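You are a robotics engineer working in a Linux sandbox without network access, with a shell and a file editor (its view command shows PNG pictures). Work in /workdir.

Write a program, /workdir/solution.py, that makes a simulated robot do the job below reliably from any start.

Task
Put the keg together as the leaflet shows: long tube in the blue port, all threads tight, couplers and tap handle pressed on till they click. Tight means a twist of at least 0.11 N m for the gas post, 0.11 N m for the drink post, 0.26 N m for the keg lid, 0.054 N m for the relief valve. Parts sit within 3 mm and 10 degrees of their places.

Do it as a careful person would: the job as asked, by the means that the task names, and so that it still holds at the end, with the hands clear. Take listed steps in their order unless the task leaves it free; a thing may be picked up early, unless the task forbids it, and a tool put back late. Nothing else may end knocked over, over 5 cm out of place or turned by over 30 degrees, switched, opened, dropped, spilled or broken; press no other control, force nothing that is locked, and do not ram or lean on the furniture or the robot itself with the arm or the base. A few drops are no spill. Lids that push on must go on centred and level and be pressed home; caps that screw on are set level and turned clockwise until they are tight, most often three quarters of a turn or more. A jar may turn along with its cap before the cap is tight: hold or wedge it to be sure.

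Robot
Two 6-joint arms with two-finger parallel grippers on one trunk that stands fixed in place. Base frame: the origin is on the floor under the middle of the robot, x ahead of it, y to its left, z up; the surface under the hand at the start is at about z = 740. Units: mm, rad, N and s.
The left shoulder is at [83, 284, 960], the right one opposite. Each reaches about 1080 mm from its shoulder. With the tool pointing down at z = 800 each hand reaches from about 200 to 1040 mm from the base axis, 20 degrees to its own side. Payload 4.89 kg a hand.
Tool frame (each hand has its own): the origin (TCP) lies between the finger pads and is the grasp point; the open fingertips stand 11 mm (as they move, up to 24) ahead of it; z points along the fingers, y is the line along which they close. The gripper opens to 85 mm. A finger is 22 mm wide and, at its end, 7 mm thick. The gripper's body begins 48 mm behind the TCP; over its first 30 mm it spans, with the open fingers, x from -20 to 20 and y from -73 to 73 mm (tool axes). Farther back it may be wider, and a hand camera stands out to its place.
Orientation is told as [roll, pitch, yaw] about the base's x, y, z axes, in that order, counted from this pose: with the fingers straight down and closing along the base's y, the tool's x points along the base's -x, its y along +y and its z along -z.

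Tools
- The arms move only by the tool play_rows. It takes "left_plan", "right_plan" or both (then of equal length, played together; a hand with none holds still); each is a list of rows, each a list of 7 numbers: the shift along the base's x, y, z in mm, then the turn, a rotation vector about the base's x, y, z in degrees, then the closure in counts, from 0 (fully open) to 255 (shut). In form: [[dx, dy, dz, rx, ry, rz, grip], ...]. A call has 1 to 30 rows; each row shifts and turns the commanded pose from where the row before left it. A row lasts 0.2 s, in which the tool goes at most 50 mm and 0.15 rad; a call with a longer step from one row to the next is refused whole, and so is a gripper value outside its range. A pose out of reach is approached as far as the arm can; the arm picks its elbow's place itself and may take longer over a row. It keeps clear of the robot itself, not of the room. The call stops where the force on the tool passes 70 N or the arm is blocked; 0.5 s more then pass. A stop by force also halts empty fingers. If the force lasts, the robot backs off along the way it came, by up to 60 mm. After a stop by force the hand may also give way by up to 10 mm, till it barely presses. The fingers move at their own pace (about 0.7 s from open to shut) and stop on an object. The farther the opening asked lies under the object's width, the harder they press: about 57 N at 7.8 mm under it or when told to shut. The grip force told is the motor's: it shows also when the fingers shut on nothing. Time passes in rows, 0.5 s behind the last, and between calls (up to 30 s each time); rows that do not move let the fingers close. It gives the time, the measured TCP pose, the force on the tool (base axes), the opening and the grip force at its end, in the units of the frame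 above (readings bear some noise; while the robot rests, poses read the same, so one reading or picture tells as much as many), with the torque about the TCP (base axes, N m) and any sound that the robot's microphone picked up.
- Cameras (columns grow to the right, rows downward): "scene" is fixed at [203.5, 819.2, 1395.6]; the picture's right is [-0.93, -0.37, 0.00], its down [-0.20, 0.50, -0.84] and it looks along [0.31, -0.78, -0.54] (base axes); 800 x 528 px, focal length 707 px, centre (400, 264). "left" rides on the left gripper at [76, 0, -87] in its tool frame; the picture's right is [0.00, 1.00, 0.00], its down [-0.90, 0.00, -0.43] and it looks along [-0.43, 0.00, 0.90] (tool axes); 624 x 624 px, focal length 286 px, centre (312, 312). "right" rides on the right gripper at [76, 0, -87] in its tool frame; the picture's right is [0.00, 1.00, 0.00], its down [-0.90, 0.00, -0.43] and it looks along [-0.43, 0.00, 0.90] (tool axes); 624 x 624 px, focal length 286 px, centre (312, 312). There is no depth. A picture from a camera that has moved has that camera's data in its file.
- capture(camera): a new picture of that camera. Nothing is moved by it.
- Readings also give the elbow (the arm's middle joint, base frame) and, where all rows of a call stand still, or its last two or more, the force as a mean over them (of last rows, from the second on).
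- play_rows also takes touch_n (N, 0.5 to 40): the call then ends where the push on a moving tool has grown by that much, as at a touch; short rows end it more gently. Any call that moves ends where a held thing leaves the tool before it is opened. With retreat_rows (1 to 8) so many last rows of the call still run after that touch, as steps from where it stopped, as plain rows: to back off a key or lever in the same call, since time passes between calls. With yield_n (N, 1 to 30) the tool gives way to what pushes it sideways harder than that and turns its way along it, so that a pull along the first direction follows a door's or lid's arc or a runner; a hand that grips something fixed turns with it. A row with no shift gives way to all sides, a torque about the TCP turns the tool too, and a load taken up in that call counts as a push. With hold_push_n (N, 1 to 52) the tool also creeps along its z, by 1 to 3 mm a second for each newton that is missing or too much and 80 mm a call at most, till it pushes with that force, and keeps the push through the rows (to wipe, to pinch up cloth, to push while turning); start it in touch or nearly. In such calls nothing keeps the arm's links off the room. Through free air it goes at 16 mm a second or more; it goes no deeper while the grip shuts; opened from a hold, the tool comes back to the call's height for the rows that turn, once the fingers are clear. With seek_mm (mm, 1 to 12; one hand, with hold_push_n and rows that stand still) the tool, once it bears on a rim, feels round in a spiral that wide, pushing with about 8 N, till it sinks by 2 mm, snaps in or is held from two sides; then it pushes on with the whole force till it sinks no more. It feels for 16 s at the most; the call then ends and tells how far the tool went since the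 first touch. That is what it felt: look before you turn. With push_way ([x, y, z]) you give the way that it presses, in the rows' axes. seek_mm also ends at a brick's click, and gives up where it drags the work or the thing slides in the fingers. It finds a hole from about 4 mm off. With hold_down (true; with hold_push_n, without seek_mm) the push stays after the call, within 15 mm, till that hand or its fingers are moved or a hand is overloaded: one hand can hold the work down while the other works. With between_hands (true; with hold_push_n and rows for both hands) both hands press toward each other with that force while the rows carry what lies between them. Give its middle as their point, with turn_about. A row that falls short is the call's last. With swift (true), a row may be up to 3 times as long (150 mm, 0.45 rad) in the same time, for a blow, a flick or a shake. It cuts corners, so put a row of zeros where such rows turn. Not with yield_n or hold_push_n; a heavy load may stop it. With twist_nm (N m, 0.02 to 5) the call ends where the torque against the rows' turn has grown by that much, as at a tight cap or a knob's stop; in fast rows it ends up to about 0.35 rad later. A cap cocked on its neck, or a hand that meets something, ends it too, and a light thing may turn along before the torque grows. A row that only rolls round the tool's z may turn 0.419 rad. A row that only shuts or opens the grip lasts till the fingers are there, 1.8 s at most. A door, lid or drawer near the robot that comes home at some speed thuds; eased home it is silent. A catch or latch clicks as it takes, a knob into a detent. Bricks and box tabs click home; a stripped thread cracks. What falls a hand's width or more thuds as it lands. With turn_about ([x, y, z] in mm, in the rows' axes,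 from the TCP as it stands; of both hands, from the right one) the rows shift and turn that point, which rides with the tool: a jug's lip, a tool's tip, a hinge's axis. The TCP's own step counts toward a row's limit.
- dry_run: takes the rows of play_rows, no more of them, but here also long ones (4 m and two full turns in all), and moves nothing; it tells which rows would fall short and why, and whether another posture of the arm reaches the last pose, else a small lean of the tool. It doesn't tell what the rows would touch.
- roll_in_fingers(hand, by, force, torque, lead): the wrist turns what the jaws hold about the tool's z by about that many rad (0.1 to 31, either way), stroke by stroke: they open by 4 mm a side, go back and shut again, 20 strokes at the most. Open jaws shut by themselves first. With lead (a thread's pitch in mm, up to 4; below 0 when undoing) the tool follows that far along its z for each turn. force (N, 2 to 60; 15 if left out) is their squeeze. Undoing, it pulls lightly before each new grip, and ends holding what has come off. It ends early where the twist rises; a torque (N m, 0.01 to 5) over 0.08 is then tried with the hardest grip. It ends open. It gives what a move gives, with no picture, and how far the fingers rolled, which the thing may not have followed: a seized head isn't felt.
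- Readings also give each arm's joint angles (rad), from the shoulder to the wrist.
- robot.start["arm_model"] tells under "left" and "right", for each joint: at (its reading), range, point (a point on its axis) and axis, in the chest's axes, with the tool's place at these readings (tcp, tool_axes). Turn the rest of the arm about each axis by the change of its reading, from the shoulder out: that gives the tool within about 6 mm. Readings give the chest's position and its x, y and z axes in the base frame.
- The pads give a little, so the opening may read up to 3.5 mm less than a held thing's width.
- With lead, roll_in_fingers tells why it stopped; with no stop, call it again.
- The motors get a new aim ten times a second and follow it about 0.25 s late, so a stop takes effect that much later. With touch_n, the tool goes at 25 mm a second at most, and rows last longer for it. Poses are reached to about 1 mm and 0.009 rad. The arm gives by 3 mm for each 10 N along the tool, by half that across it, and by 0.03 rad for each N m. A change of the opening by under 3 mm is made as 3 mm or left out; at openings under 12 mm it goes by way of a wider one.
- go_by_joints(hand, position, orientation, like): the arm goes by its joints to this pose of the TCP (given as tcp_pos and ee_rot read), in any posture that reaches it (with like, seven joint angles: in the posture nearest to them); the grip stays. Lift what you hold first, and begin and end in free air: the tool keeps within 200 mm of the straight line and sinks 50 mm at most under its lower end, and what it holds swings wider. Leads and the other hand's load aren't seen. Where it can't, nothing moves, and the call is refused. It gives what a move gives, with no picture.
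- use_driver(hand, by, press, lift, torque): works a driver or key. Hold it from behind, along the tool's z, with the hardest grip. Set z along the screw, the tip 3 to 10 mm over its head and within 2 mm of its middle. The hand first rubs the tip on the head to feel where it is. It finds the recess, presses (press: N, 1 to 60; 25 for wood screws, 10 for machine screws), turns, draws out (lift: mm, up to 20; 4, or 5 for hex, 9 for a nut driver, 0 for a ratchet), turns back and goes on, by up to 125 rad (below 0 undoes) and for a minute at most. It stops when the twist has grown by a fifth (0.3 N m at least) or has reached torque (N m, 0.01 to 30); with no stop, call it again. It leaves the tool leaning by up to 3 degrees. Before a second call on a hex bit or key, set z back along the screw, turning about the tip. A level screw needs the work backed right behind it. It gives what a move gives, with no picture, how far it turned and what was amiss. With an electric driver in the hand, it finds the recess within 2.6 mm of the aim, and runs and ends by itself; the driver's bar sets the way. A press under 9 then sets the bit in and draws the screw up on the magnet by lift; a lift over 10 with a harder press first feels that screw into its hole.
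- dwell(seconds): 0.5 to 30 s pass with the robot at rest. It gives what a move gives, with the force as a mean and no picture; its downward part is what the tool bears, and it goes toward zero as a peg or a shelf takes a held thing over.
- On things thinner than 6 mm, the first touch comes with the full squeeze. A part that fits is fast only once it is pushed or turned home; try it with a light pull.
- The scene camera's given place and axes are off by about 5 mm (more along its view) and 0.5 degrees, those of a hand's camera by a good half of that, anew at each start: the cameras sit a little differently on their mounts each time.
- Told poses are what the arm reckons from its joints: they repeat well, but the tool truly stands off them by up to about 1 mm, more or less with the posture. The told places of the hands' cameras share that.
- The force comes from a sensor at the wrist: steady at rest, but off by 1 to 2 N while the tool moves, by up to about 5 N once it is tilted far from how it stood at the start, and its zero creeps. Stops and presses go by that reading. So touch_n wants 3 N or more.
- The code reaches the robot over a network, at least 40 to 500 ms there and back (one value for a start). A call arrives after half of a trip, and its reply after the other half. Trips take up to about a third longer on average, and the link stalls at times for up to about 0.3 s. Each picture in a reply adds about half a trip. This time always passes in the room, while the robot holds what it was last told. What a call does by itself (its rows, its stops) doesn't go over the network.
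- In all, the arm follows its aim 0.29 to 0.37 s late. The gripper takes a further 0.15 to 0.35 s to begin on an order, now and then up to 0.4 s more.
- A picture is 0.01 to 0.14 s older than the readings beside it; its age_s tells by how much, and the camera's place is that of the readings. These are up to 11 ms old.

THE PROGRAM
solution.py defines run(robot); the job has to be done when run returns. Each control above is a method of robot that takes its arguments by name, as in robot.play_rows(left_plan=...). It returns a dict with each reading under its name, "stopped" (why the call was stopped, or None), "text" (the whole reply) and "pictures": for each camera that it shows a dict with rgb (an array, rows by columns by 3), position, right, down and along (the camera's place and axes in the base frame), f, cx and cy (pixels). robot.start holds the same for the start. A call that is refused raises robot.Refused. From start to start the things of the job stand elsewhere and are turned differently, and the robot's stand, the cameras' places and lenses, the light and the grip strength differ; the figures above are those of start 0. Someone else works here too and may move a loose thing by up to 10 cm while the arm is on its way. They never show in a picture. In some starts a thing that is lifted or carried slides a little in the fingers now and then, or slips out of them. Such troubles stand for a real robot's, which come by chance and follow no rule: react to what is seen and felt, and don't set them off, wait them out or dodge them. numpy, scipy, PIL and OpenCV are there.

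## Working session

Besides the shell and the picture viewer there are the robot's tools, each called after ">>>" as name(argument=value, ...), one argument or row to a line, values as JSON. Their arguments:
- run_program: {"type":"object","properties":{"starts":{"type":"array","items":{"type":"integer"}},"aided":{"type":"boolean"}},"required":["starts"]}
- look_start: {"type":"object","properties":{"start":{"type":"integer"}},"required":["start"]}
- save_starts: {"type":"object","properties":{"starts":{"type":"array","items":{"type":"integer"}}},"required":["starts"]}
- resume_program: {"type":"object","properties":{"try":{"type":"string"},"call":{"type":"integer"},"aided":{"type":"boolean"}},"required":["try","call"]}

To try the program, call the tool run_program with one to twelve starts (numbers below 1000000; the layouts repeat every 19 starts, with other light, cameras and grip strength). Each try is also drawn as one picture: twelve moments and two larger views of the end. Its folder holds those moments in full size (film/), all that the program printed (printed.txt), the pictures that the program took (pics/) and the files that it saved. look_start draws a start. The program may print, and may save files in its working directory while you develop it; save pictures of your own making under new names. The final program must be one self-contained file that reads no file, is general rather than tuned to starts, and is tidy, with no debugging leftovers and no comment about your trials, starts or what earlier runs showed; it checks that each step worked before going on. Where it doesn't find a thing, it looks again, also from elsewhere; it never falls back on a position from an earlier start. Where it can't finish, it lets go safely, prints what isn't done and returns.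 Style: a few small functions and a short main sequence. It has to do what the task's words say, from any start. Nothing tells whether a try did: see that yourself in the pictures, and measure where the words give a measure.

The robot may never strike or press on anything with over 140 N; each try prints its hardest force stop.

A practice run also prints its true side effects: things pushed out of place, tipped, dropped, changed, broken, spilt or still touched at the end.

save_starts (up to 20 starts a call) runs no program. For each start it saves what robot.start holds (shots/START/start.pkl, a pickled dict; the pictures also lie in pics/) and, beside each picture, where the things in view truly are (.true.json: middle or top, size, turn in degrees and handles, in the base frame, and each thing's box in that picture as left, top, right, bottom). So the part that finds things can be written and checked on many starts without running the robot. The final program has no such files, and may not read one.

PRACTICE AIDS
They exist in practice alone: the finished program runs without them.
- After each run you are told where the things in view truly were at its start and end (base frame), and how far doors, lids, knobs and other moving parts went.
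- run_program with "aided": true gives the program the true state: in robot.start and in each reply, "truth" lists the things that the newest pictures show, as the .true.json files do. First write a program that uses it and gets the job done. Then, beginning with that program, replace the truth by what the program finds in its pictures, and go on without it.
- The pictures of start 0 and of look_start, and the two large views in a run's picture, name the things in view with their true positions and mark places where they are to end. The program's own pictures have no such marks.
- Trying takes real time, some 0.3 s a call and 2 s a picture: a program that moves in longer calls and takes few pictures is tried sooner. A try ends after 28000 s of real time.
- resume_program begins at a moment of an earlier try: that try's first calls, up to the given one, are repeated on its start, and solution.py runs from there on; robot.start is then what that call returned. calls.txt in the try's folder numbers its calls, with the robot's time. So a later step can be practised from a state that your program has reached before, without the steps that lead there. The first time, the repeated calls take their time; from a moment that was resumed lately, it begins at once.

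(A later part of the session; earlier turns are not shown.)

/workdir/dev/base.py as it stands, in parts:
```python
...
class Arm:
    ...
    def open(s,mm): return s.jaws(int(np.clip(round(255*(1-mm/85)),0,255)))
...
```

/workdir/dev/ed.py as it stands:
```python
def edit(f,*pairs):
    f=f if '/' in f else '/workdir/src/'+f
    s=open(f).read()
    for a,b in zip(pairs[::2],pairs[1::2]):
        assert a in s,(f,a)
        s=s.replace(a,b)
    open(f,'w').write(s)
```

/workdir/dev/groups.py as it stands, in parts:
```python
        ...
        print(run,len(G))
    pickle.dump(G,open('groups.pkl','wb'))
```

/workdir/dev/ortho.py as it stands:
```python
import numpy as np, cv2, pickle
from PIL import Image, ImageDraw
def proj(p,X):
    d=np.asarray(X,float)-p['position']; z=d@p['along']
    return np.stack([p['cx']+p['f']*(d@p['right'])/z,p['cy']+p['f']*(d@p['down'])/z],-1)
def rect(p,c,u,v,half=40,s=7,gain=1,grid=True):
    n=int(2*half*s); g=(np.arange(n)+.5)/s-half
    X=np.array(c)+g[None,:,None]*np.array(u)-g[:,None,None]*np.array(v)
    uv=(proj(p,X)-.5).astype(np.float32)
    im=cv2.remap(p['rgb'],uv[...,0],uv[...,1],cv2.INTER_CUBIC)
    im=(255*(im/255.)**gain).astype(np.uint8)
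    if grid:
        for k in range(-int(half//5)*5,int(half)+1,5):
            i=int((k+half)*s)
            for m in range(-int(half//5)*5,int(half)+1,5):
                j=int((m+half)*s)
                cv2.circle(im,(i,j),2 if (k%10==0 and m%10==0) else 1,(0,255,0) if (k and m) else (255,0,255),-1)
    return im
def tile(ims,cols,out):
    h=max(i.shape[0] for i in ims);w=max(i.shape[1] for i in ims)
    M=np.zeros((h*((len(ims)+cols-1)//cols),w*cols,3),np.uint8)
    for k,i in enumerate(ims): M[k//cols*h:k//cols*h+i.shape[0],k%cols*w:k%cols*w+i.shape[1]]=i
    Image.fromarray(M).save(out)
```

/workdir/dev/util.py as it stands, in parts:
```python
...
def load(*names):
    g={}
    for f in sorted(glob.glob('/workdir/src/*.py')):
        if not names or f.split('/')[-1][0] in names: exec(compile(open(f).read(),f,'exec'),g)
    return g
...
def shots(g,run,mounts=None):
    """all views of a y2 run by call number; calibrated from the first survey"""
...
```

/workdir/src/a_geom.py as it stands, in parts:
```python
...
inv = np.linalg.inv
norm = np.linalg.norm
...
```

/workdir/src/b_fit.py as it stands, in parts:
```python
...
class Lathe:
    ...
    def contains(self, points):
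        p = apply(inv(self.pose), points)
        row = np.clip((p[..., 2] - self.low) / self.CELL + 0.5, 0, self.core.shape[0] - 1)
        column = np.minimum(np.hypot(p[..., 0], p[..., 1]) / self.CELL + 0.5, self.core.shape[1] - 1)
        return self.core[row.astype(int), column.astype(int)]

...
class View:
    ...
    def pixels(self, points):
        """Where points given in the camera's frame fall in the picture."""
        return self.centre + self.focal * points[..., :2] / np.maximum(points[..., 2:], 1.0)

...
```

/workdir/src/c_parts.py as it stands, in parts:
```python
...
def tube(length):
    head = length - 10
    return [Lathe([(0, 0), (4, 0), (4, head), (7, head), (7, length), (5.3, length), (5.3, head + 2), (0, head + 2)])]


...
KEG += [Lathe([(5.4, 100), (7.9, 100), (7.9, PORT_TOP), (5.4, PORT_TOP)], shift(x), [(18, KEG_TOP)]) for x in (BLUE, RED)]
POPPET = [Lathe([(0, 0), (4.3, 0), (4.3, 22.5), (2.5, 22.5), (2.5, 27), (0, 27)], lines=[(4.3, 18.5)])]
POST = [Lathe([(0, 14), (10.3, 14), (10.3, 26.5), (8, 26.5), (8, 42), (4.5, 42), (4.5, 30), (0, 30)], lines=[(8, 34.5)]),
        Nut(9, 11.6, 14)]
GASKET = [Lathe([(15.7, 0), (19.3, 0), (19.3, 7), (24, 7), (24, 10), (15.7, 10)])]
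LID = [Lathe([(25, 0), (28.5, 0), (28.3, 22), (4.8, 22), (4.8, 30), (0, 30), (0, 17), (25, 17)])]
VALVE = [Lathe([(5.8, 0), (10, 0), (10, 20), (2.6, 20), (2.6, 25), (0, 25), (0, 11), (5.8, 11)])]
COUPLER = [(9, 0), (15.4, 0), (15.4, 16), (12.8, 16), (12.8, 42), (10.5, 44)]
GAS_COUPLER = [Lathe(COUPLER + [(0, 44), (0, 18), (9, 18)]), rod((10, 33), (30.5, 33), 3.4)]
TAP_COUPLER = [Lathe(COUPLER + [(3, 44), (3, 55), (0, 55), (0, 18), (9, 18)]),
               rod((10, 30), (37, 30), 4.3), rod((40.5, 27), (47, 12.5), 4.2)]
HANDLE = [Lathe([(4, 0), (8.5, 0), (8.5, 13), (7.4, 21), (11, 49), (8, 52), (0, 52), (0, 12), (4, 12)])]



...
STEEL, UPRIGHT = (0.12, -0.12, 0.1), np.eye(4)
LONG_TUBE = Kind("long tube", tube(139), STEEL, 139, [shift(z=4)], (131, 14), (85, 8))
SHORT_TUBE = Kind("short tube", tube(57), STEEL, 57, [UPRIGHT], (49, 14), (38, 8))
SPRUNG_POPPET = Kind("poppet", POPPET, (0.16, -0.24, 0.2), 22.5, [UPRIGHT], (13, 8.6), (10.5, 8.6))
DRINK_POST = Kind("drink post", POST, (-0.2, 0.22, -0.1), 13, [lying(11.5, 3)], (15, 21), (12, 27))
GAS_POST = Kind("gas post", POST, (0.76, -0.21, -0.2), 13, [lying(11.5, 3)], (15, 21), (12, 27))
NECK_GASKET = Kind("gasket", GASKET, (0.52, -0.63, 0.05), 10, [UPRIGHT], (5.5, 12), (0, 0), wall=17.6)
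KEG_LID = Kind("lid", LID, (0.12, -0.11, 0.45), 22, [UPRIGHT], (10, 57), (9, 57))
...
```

```bash
cd /workdir/dev; cat > rh.py <<'E'
from util import *
import cv2
from PIL import Image
g=load(); inv=np.linalg.inv; ap=g['apply']; G=pickle.load(open('groups.pkl','rb')); kinds={s.kind.name:s.kind for s in g['STEPS']}
names=sys.argv[1].split(','); acc={}
for run in sorted({r[0] for r in G}):
    V,T,cal=shots(g,run)
    for r in G:
        if r[0]!=run or r[3] not in names: continue
        k=kinds[r[3]]; R=np.arange(1,k.shape[0].outline[:,0].max()+2.1,.25); H=np.arange(-2,min(k.length,60)+2.1,.25)
        a=np.linspace(0,2*np.pi,36,endpoint=False); rr,hh,aa=np.meshgrid(R,H,a,indexing='ij')
        P=np.stack([rr*np.cos(aa),rr*np.sin(aa),hh],-1).reshape(-1,3); Tn=np.stack([-np.sin(aa),np.cos(aa),0*aa],-1).reshape(-1,3)
        solids=k.shape+[g['Lathe'](list(map(tuple,o)),p) for o,p in r[6]]
        for n in r[4][-2:]:
            v=V[n]; pose=inv(v.camera)@r[5]; eye=inv(pose)[:3,3]
            ray=eye-P; ray/=np.linalg.norm(ray,axis=1,keepdims=True); seen=np.ones(len(P),bool)
            for d in (2.5,4,6,9,13,18,25,33): 
                for s in solids: seen&=~s.contains(P+d*ray)
            at=v.pixels(ap(pose,P)); al=v.pixels(ap(pose,P+.1*Tn))-at; al/=np.linalg.norm(al,axis=1,keepdims=True)+1e-9; ac=al[:,::-1]*[1,-1]
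            sm=lambda im,p: g['sample'](im,p.reshape(-1,36,2)).reshape(len(p),-1)
            c0,c1=sm(v.image,at-.5*ac),sm(v.image,at+.5*ac); sl=np.linalg.norm(c1-c0,axis=1); st=sl/(sl+.25*(c0.mean(1)+25))
            seen&=sm(v.usable,at)[:,0]>0
            A=acc.setdefault(r[3],[0,0,R,H]); A[0]=A[0]+(st*seen).reshape(rr.shape).sum(2); A[1]=A[1]+seen.reshape(rr.shape).sum(2)
ims=[]
for n in names:
    s,c,R,H=acc[n]; m=(s/(c+8)).T; m=np.clip((m-.1)/(m.max()-.1),0,1); S=4
    im=cv2.resize(cv2.applyColorMap(np.uint8(255*m),cv2.COLORMAP_INFERNO)[...,::-1],None,fx=S,fy=S,interpolation=cv2.INTER_CUBIC)
    px=lambda r,h:(int((r-R[0])*4*S+S/2),int((h-H[0])*4*S+S/2))
    o=kinds[n].shape[0].outline
    for p,q in zip(o,np.roll(o,-1,0)): cv2.line(im,px(*p),px(*q),(0,255,0),1)
    for c in kinds[n].shape[0].circles: cv2.circle(im,px(*c),4,(0,255,255),1)
    im=np.ascontiguousarray(im[::-1])
    for h in range(0,int(H[-1]),5): cv2.putText(im,str(h),(0,im.shape[0]-px(0,h)[1]+4),0,.4,(255,255,255))
    for r in range(5,int(R[-1])+1,5): cv2.putText(im,str(r),(px(r,0)[0]-5,12),0,.4,(255,255,255))
    ims.append(im)
h=max(i.shape[0] for i in ims)
Image.fromarray(np.hstack([np.pad(i,((h-i.shape[0],0),(0,8),(0,0))) for i in ims])).save('../view/a.png')
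E
time python3 rh.py "relief valve,poppet,drink post,gas post,gas coupler,tap coupler,tap handle"
```

```text
real	1m52.399s
user	3m21.240s
sys	0m4.269s
```

View /workdir/view/a.png

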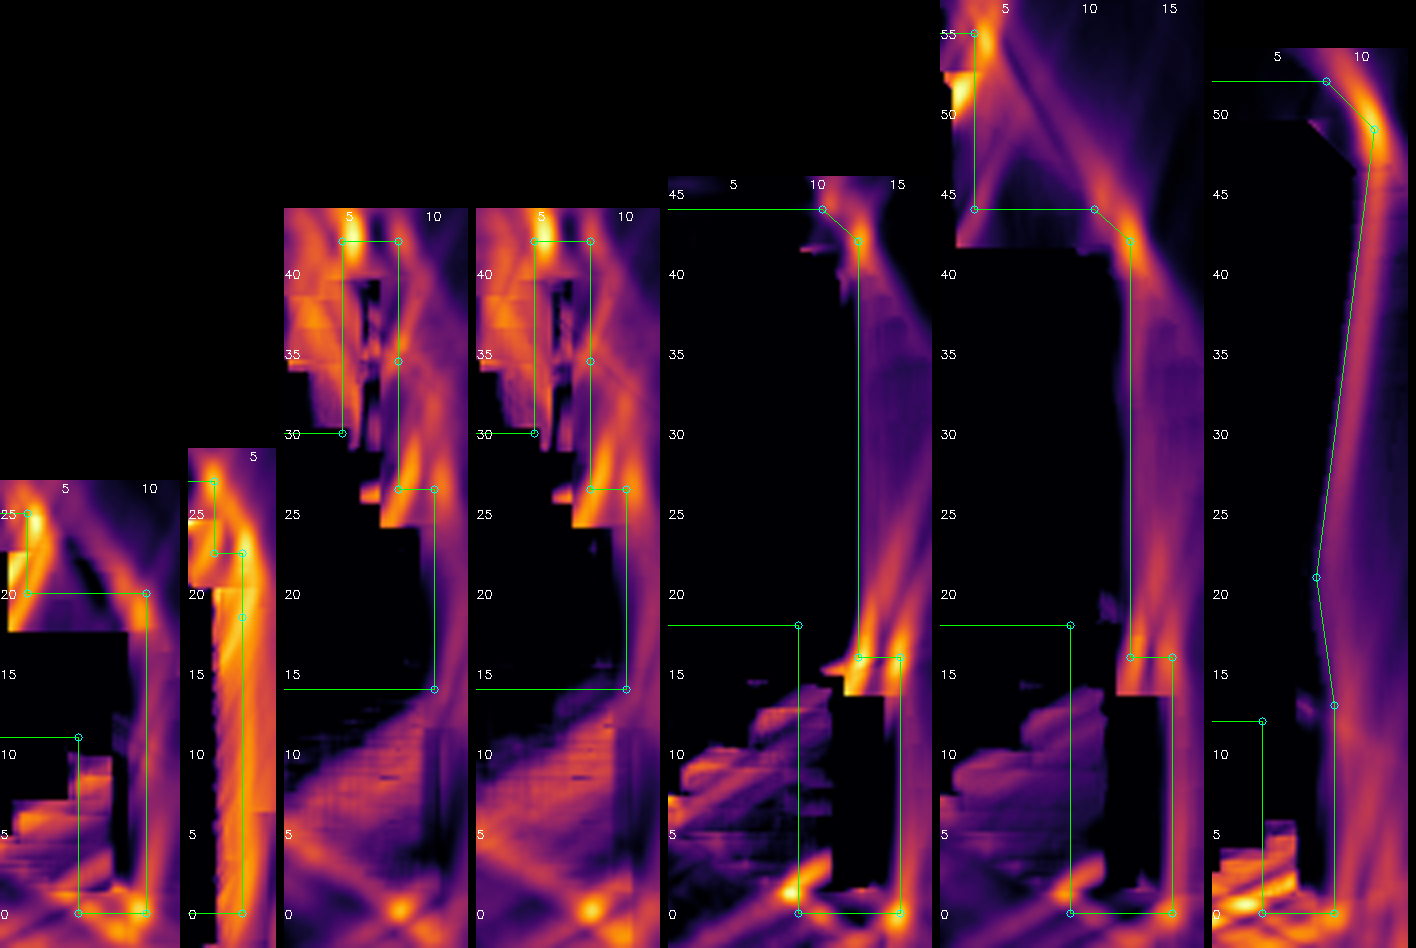

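```bash
cd /workdir/dev; cat > tune.py <<'E'
import os; os.environ['OMP_NUM_THREADS']=os.environ['OPENBLAS_NUM_THREADS']='1'
from util import *
import cv2; cv2.setNumThreads(1)
g=load(); inv=np.linalg.inv; G=pickle.load(open('groups.pkl','rb')); kinds={s.kind.name:s.kind for s in g['STEPS']}
Lathe,Nut,rod=g['Lathe'],g['Nut'],g['rod']
M={
'valve':(['relief valve'],dict(b=5.6,bh=.5,r=9.9,top=19,s=10,p=2.9,ph=24.7),lambda b,bh,r,top,s,p,ph:[Lathe([(b,bh),(r,0),(r,top),(p,20),(p,ph),(0,ph),(0,11),(b,11)],lines=[(r,s)])]),
'post':(['drink post','gas post'],dict(b=8,fl=11.6,nh=14,r=10.4,sh=27,u=8.2,hole=5.2,top=42,line=34.5),lambda b,fl,nh,r,sh,u,hole,top,line:[Lathe([(0,nh),(r,nh),(r,sh),(u,sh),(u,top),(hole,top),(hole,30),(0,30)],lines=[(u,line)]),Nut(b,fl,nh)]),
'poppet':(['poppet'],dict(r=4.3,h=22.5,p=2.5,top=27,line=18.5),lambda r,h,p,top,line:[Lathe([(0,0),(r,0),(r,h),(p,h),(p,top),(0,top)],lines=[(r,line)])]),
'gasc':(['gas coupler'],dict(b=8.6,bh=1,r=15.4,h=16,u=12.8,sh=42,t=10.5,sz=33,sl=30.5,sr=3.4),lambda b,bh,r,h,u,sh,t,sz,sl,sr:[Lathe([(b,bh),(r,0),(r,h),(u,h),(u,sh),(t,44),(0,44),(0,18),(b,18)]),rod((10,sz),(sl,sz),sr)]),
'tapc':(['tap coupler'],dict(p=3.5,ph=54.7,sz=30,sl=37,sr=4.3,ax=40.5,az=27,ex=47,ez=12.5),lambda p,ph,sz,sl,sr,ax,az,ex,ez:[Lathe([(8.6,1),(15.4,0),(15.4,16),(12.8,16),(12.8,42),(10.5,44),(p,44),(p,ph),(0,ph),(0,18),(8.6,18)]),rod((10,sz),(sl,sz),sr),rod((ax,az),(ex,ez),sr)]),
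'handle':(['tap handle'],dict(b=4,r=8.5,s=13,w=7.4,wh=21,t=11,th=49),lambda b,r,s,w,wh,t,th:[Lathe([(b,0),(r,0),(r,s),(w,wh),(t,th),(8,52),(0,52),(0,12),(b,12)])]),
'lid':(['lid'],dict(r=28.5,u=28.3,h=22,p=4.8,ph=30),lambda r,u,h,p,ph:[Lathe([(25,0),(r,0),(u,h),(p,h),(p,ph),(0,ph),(0,17),(25,17)])]),
'gasket':(['gasket'],dict(b=15.7,r=19.3,o=24,h=7,t=10),lambda b,r,o,h,t:[Lathe([(b,0),(r,0),(r,h),(o,h),(o,t),(b,t)])]),
'tube':(['short tube'],dict(r=4,o=7,h=47,t=57,b=5.3,d=49),lambda r,o,h,t,b,d:[Lathe([(0,0),(r,0),(r,h),(o,h),(o,t),(b,t),(b,d),(0,d)])]),
}
want=sys.argv[1].split(','); names=sum((M[w][0] for w in want),[]); D=[]
for run in sorted({r[0] for r in G}):
    V,T,cal=shots(g,run)
    for r in G:
        if r[0]==run and r[3] in names and not(r[0]=='020_start0' and r[3]=='relief valve'):
            D.append([r[3],r[2],[V[n] for n in r[4][-2:]],r[5],g['placed']([Lathe(list(map(tuple,o)),p) for o,p in r[6][-3:]],np.eye(4),False)])
    del V
for w in want:
    ks,P,make=M[w]; E=[d for d in D if d[0] in ks][:14]
    def score(shape,keep=False):
        out=[]
        for d in E:
            pose=d[3]; spin=.05 if len(shape)>1 or abs(pose[2,2])<.9 else .001
            x,a=g['fit'](shape+d[4],d[2],lambda x,v: inv(v.camera)@g['stepped'](pose,x),[1,1,.01,.002,.002,spin],spans=(2,1.5))
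            if keep: d[3]=g['stepped'](pose,x)
            out.append(a)
        return np.mean(out)
    print(w,len(E),'old %.3f'%score(kinds[ks[0]].shape),end=' ')
    best=score(make(**P),True); print('start %.3f'%best,flush=True)
    for rnd,st in enumerate((.6,.3)):
        for k in P:
            for sg in (1,-1):
                moved=False
                for _ in range(4):
                    Q={**P,k:round(P[k]+sg*st,2)}; s=score(make(**Q))
                    if s<best+.0007: break
                    P,best,moved=Q,s,True
                if moved: break
        best=score(make(**P),True); print('  ',P,'%.3f'%best,flush=True)
E
(timeout 560 python3 tune.py valve,poppet,gasc,tapc,gasket > t1.txt 2>&1 &) ; timeout 560 python3 tune.py post,handle,lid,tube > t2.txt 2>&1; sleep 5; cat t1.txt t2.txt
```

```text
valve 6 old 0.427 start 0.500
   {'b': 6.2, 'bh': -0.1, 'r': 9.9, 'top': 18.4, 's': 11.2, 'p': 2.9, 'ph': 24.7} 0.521
   {'b': 6.5, 'bh': -0.1, 'r': 9.6, 'top': 18.7, 's': 11.2, 'p': 2.9, 'ph': 24.4} 0.535
poppet 14 old 0.492 start 0.492
   {'r': 4.3, 'h': 23.7, 'p': 2.5, 'top': 27.6, 'line': 19.1} 0.514
   {'r': 4.3, 'h': 24.0, 'p': 2.5, 'top': 27.6, 'line': 19.1} 0.516
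gasc 6 old 0.455 start 0.463
   {'b': 8.6, 'bh': 1.6, 'r': 15.4, 'h': 15.4, 'u': 12.8, 'sh': 42, 't': 11.1, 'sz': 32.4, 'sl': 29.9, 'sr': 3.4} 0.483
   {'b': 8.6, 'bh': 1.6, 'r': 15.4, 'h': 15.7, 'u': 13.1, 'sh': 42, 't': 11.1, 'sz': 32.4, 'sl': 29.9, 'sr': 3.4} 0.489
tapc 6 old 0.463 start 0.493
   {'p': 3.5, 'ph': 54.7, 'sz': 29.4, 'sl': 37, 'sr': 4.9, 'ax': 40.5, 'az': 27.6, 'ex': 45.8, 'ez': 13.1} 0.527
   {'p': 3.5, 'ph': 55.0, 'sz': 29.4, 'sl': 37, 'sr': 4.9, 'ax': 40.5, 'az': 27.6, 'ex': 45.8, 'ez': 13.1} 0.529
gasket 6 old 0.547 start 0.547
   {'b': 15.7, 'r': 19.3, 'o': 24, 'h': 7.6, 't': 9.4} 0.560
   {'b': 16.0, 'r': 19.6, 'o': 24, 'h': 7.6, 't': 9.7} 0.606
post 14 old 0.375 start 0.423
   {'b': 8, 'fl': 11.6, 'nh': 12.8, 'r': 11.0, 'sh': 26.4, 'u': 8.2, 'hole': 5.2, 'top': 42, 'line': 35.7} 0.461
   {'b': 8.3, 'fl': 11.6, 'nh': 12.2, 'r': 11.0, 'sh': 26.4, 'u': 8.5, 'hole': 5.2, 'top': 42, 'line': 35.7} 0.468
handle 6 old 0.388 start 0.388
   {'b': 4.6, 'r': 9.1, 's': 11.8, 'w': 8.0, 'wh': 19.8, 't': 11, 'th': 49.6} 0.488
   {'b': 4.6, 'r': 8.8, 's': 11.8, 'w': 8.0, 'wh': 19.8, 't': 11, 'th': 49.6} 0.490
lid 9 old 0.413 start 0.413
   {'r': 28.5, 'u': 27.7, 'h': 21.4, 'p': 4.8, 'ph': 29.4} 0.513
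   {'r': 28.5, 'u': 27.7, 'h': 21.4, 'p': 5.1, 'ph': 29.4} 0.523
tube 8 old 0.492 start 0.492
   {'r': 4, 'o': 7, 'h': 47.6, 't': 56.4, 'b': 5.3, 'd': 49} 0.507
   {'r': 4, 'o': 7, 'h': 47.9, 't': 56.4, 'b': 5.3, 'd': 49} 0.509
```

```bash
cd /workdir/dev; python3 - <<'E'
from ed import edit
edit('c_parts.py',
"head = length - 10","head = length - 8.7",
"tube(139), STEEL, 139","tube(138.6), STEEL, 138.6","tube(57), STEEL, 57","tube(56.5), STEEL, 56.5",
"[(0, 0), (4.3, 0), (4.3, 22.5), (2.5, 22.5), (2.5, 27), (0, 27)], lines=[(4.3, 18.5)]","[(0, 0), (4.3, 0), (4.3, 23.8), (2.5, 23.8), (2.5, 27.5), (0, 27.5)], lines=[(4.3, 19)]",
"""[(0, 14), (10.3, 14), (10.3, 26.5), (8, 26.5), (8, 42), (4.5, 42), (4.5, 30), (0, 30)], lines=[(8, 34.5)]),
        Nut(9, 11.6, 14)]""","""[(0, 12.3), (11, 12.3), (11, 26.4), (8.4, 26.4), (8.4, 42), (5.2, 42), (5.2, 30), (0, 30)],
              lines=[(8.4, 35.7)]), Nut(8.3, 11.6, 12.3)]""",
"[(15.7, 0), (19.3, 0), (19.3, 7), (24, 7), (24, 10), (15.7, 10)]","[(16, 0), (19.6, 0), (19.6, 7.6), (24, 7.6), (24, 9.7), (16, 9.7)]",
"(28.3, 22), (4.8, 22), (4.8, 30), (0, 30)","(27.7, 21.4), (5, 21.4), (5, 29.5), (0, 29.5)",
"[(5.8, 0), (10, 0), (10, 20), (2.6, 20), (2.6, 25), (0, 25), (0, 11), (5.8, 11)])]","[(6.4, 0), (9.7, 0), (9.7, 18.7), (2.9, 20), (2.9, 24.5), (0, 24.5), (0, 11), (6.4, 11)],\n               lines=[(9.7, 11.2)])]",
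"[(9, 0), (15.4, 0), (15.4, 16), (12.8, 16), (12.8, 42), (10.5, 44)]","[(0, 18), (8.6, 18), (8.6, 1.6), (15.4, 0), (15.4, 15.7), (13, 15.7), (13, 42), (11, 44)]",
"COUPLER + [(0, 44), (0, 18), (9, 18)]), rod((10, 33), (30.5, 33), 3.4)","COUPLER + [(0, 44)]), rod((10, 32.4), (30, 32.4), 3.4)",
"""COUPLER + [(3, 44), (3, 55), (0, 55), (0, 18), (9, 18)]),
               rod((10, 30), (37, 30), 4.3), rod((40.5, 27), (47, 12.5), 4.2)]""","""COUPLER + [(3.5, 44), (3.5, 55), (0, 55)]),
               rod((10, 29.4), (37, 29.4), 4.9), rod((40.5, 27.6), (45.8, 13.1), 4.9)]""",
"[(4, 0), (8.5, 0), (8.5, 13), (7.4, 21), (11, 49), (8, 52), (0, 52), (0, 12), (4, 12)])]\n\n","[(4.6, 0), (8.8, 0), (8.8, 11.8), (8, 19.8), (11, 49.6), (8, 52), (0, 52), (0, 12), (4.6, 12)])]\n",
"(15, 21), (12, 27)","(15, 22), (12, 27)","22.5, [UPRIGHT], (13, 8.6)","23.8, [UPRIGHT], (13, 8.6)","wall=17.6","wall=17.8")
E
cat > v2.py <<'E'
from util import *
g=load(); G=pickle.load(open('groups.pkl','rb')); k=g['RELIEF_VALVE']; ap=g['apply']; inv=np.linalg.inv
def both(pose,vs):
    m=ap(pose,[0,0,10]); return ['%.2f'%g['refine_on_table'](k,p,vs,(2.5,2.5))[1] for p in (pose,g['about'](m,g['turn'](g['Z'],180))@pose)]
for run in ('020_start0','020_start6','020_start7','020_start8'):
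    V,T,cal=shots(g,run); far=[g['study'](v) for v in list(V.values())[:20]]
    t=[x for x in json.load(open(f'../shots/{run[9:]}/pics/000_scene.true.json')) if x['name']=='relief valve'] if 0 else None
    f=g['locate'](k,far,k.rests,np.ones(g['SIZE'],bool)); pose=f[0][1]
    mark=ap(pose,[[[0,0,10]]]); see=sorted(far,key=lambda v:-g['sample'](v.steep*v.usable,v.pixels(ap(inv(v.camera),mark))).sum())
    print(run,'far',both(pose,see[:4]),'%.0f'%g['heading'](pose[:3,2]))
    for r in G:
        if r[0]==run and r[3]==k.name and r[2]=='table':
            vs=[V[n] for n in r[4]]; print('  close',both(r[5],vs[:2]),'pre',both(r[5],vs[2:]),'all',both(r[5],vs),'%.0f'%g['heading'](r[5][:3,2]))
E
python3 v2.py
```

```text
020_start0 far ['0.32', '0.34'] 168
  close ['0.36', '0.40'] pre ['0.45', '0.49'] all ['0.42', '0.46'] -103
020_start6 far ['0.27', '0.28'] 97
020_start7 far ['0.26', '0.29'] 69
  close ['0.47', '0.45'] pre ['0.50', '0.43'] all ['0.48', '0.43'] -24
020_start8 far ['0.35', '0.29'] 12
  close ['0.49', '0.46'] pre ['0.56', '0.47'] all ['0.53', '0.47'] 103
```

```bash
cd /workdir/dev; cat > v3.py <<'E'
from util import *
g=load(); G=pickle.load(open('groups.pkl','rb')); k=g['RELIEF_VALVE']; ap=g['apply']; inv=np.linalg.inv
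def flip(p): return g['about'](ap(p,[0,0,9.4]),g['turn'](g['Z'],180))@p
for run,ns in (('020_start0',(551,564,571,574)),('020_start7',(636,646,651,654)),('020_start8',(585,595,601,603))):
    V,T,cal=shots(g,run)
    r=[r for r in G if r[0]==run and r[3]==k.name and r[2]=='table'][0]
    tool=V[ns[0]].tool.copy(); want=g['from_the_side'](k,r[5],0,0,0); tool[2,3]=want[2,3]
    out=[]
    for p in (r[5],flip(r[5])):
        p=g['refine_on_table'](k,p,[V[n] for n in r[4]],(2.5,2.5))[0]
        q=V[ns[1]].tool@inv(tool)@p
        out.append((g['refine'](k.shape,q,[V[ns[1]]],[1,1,1,.02,.02,.02],(2,2,2))[1],g['refine'](k.shape,q,[V[n] for n in ns[2:]],[1.5,1.5,1.5,.02,.02,.02],(2.5,2.5,2.5))[1]))
    print(run,np.round(out,2).T.tolist())
E
python3 v3.py
```

```text
020_start0 [[0.42, 0.52], [0.39, 0.46]]
020_start7 [[0.58, 0.45], [0.46, 0.39]]
020_start8 [[0.59, 0.47], [0.48, 0.39]]
```

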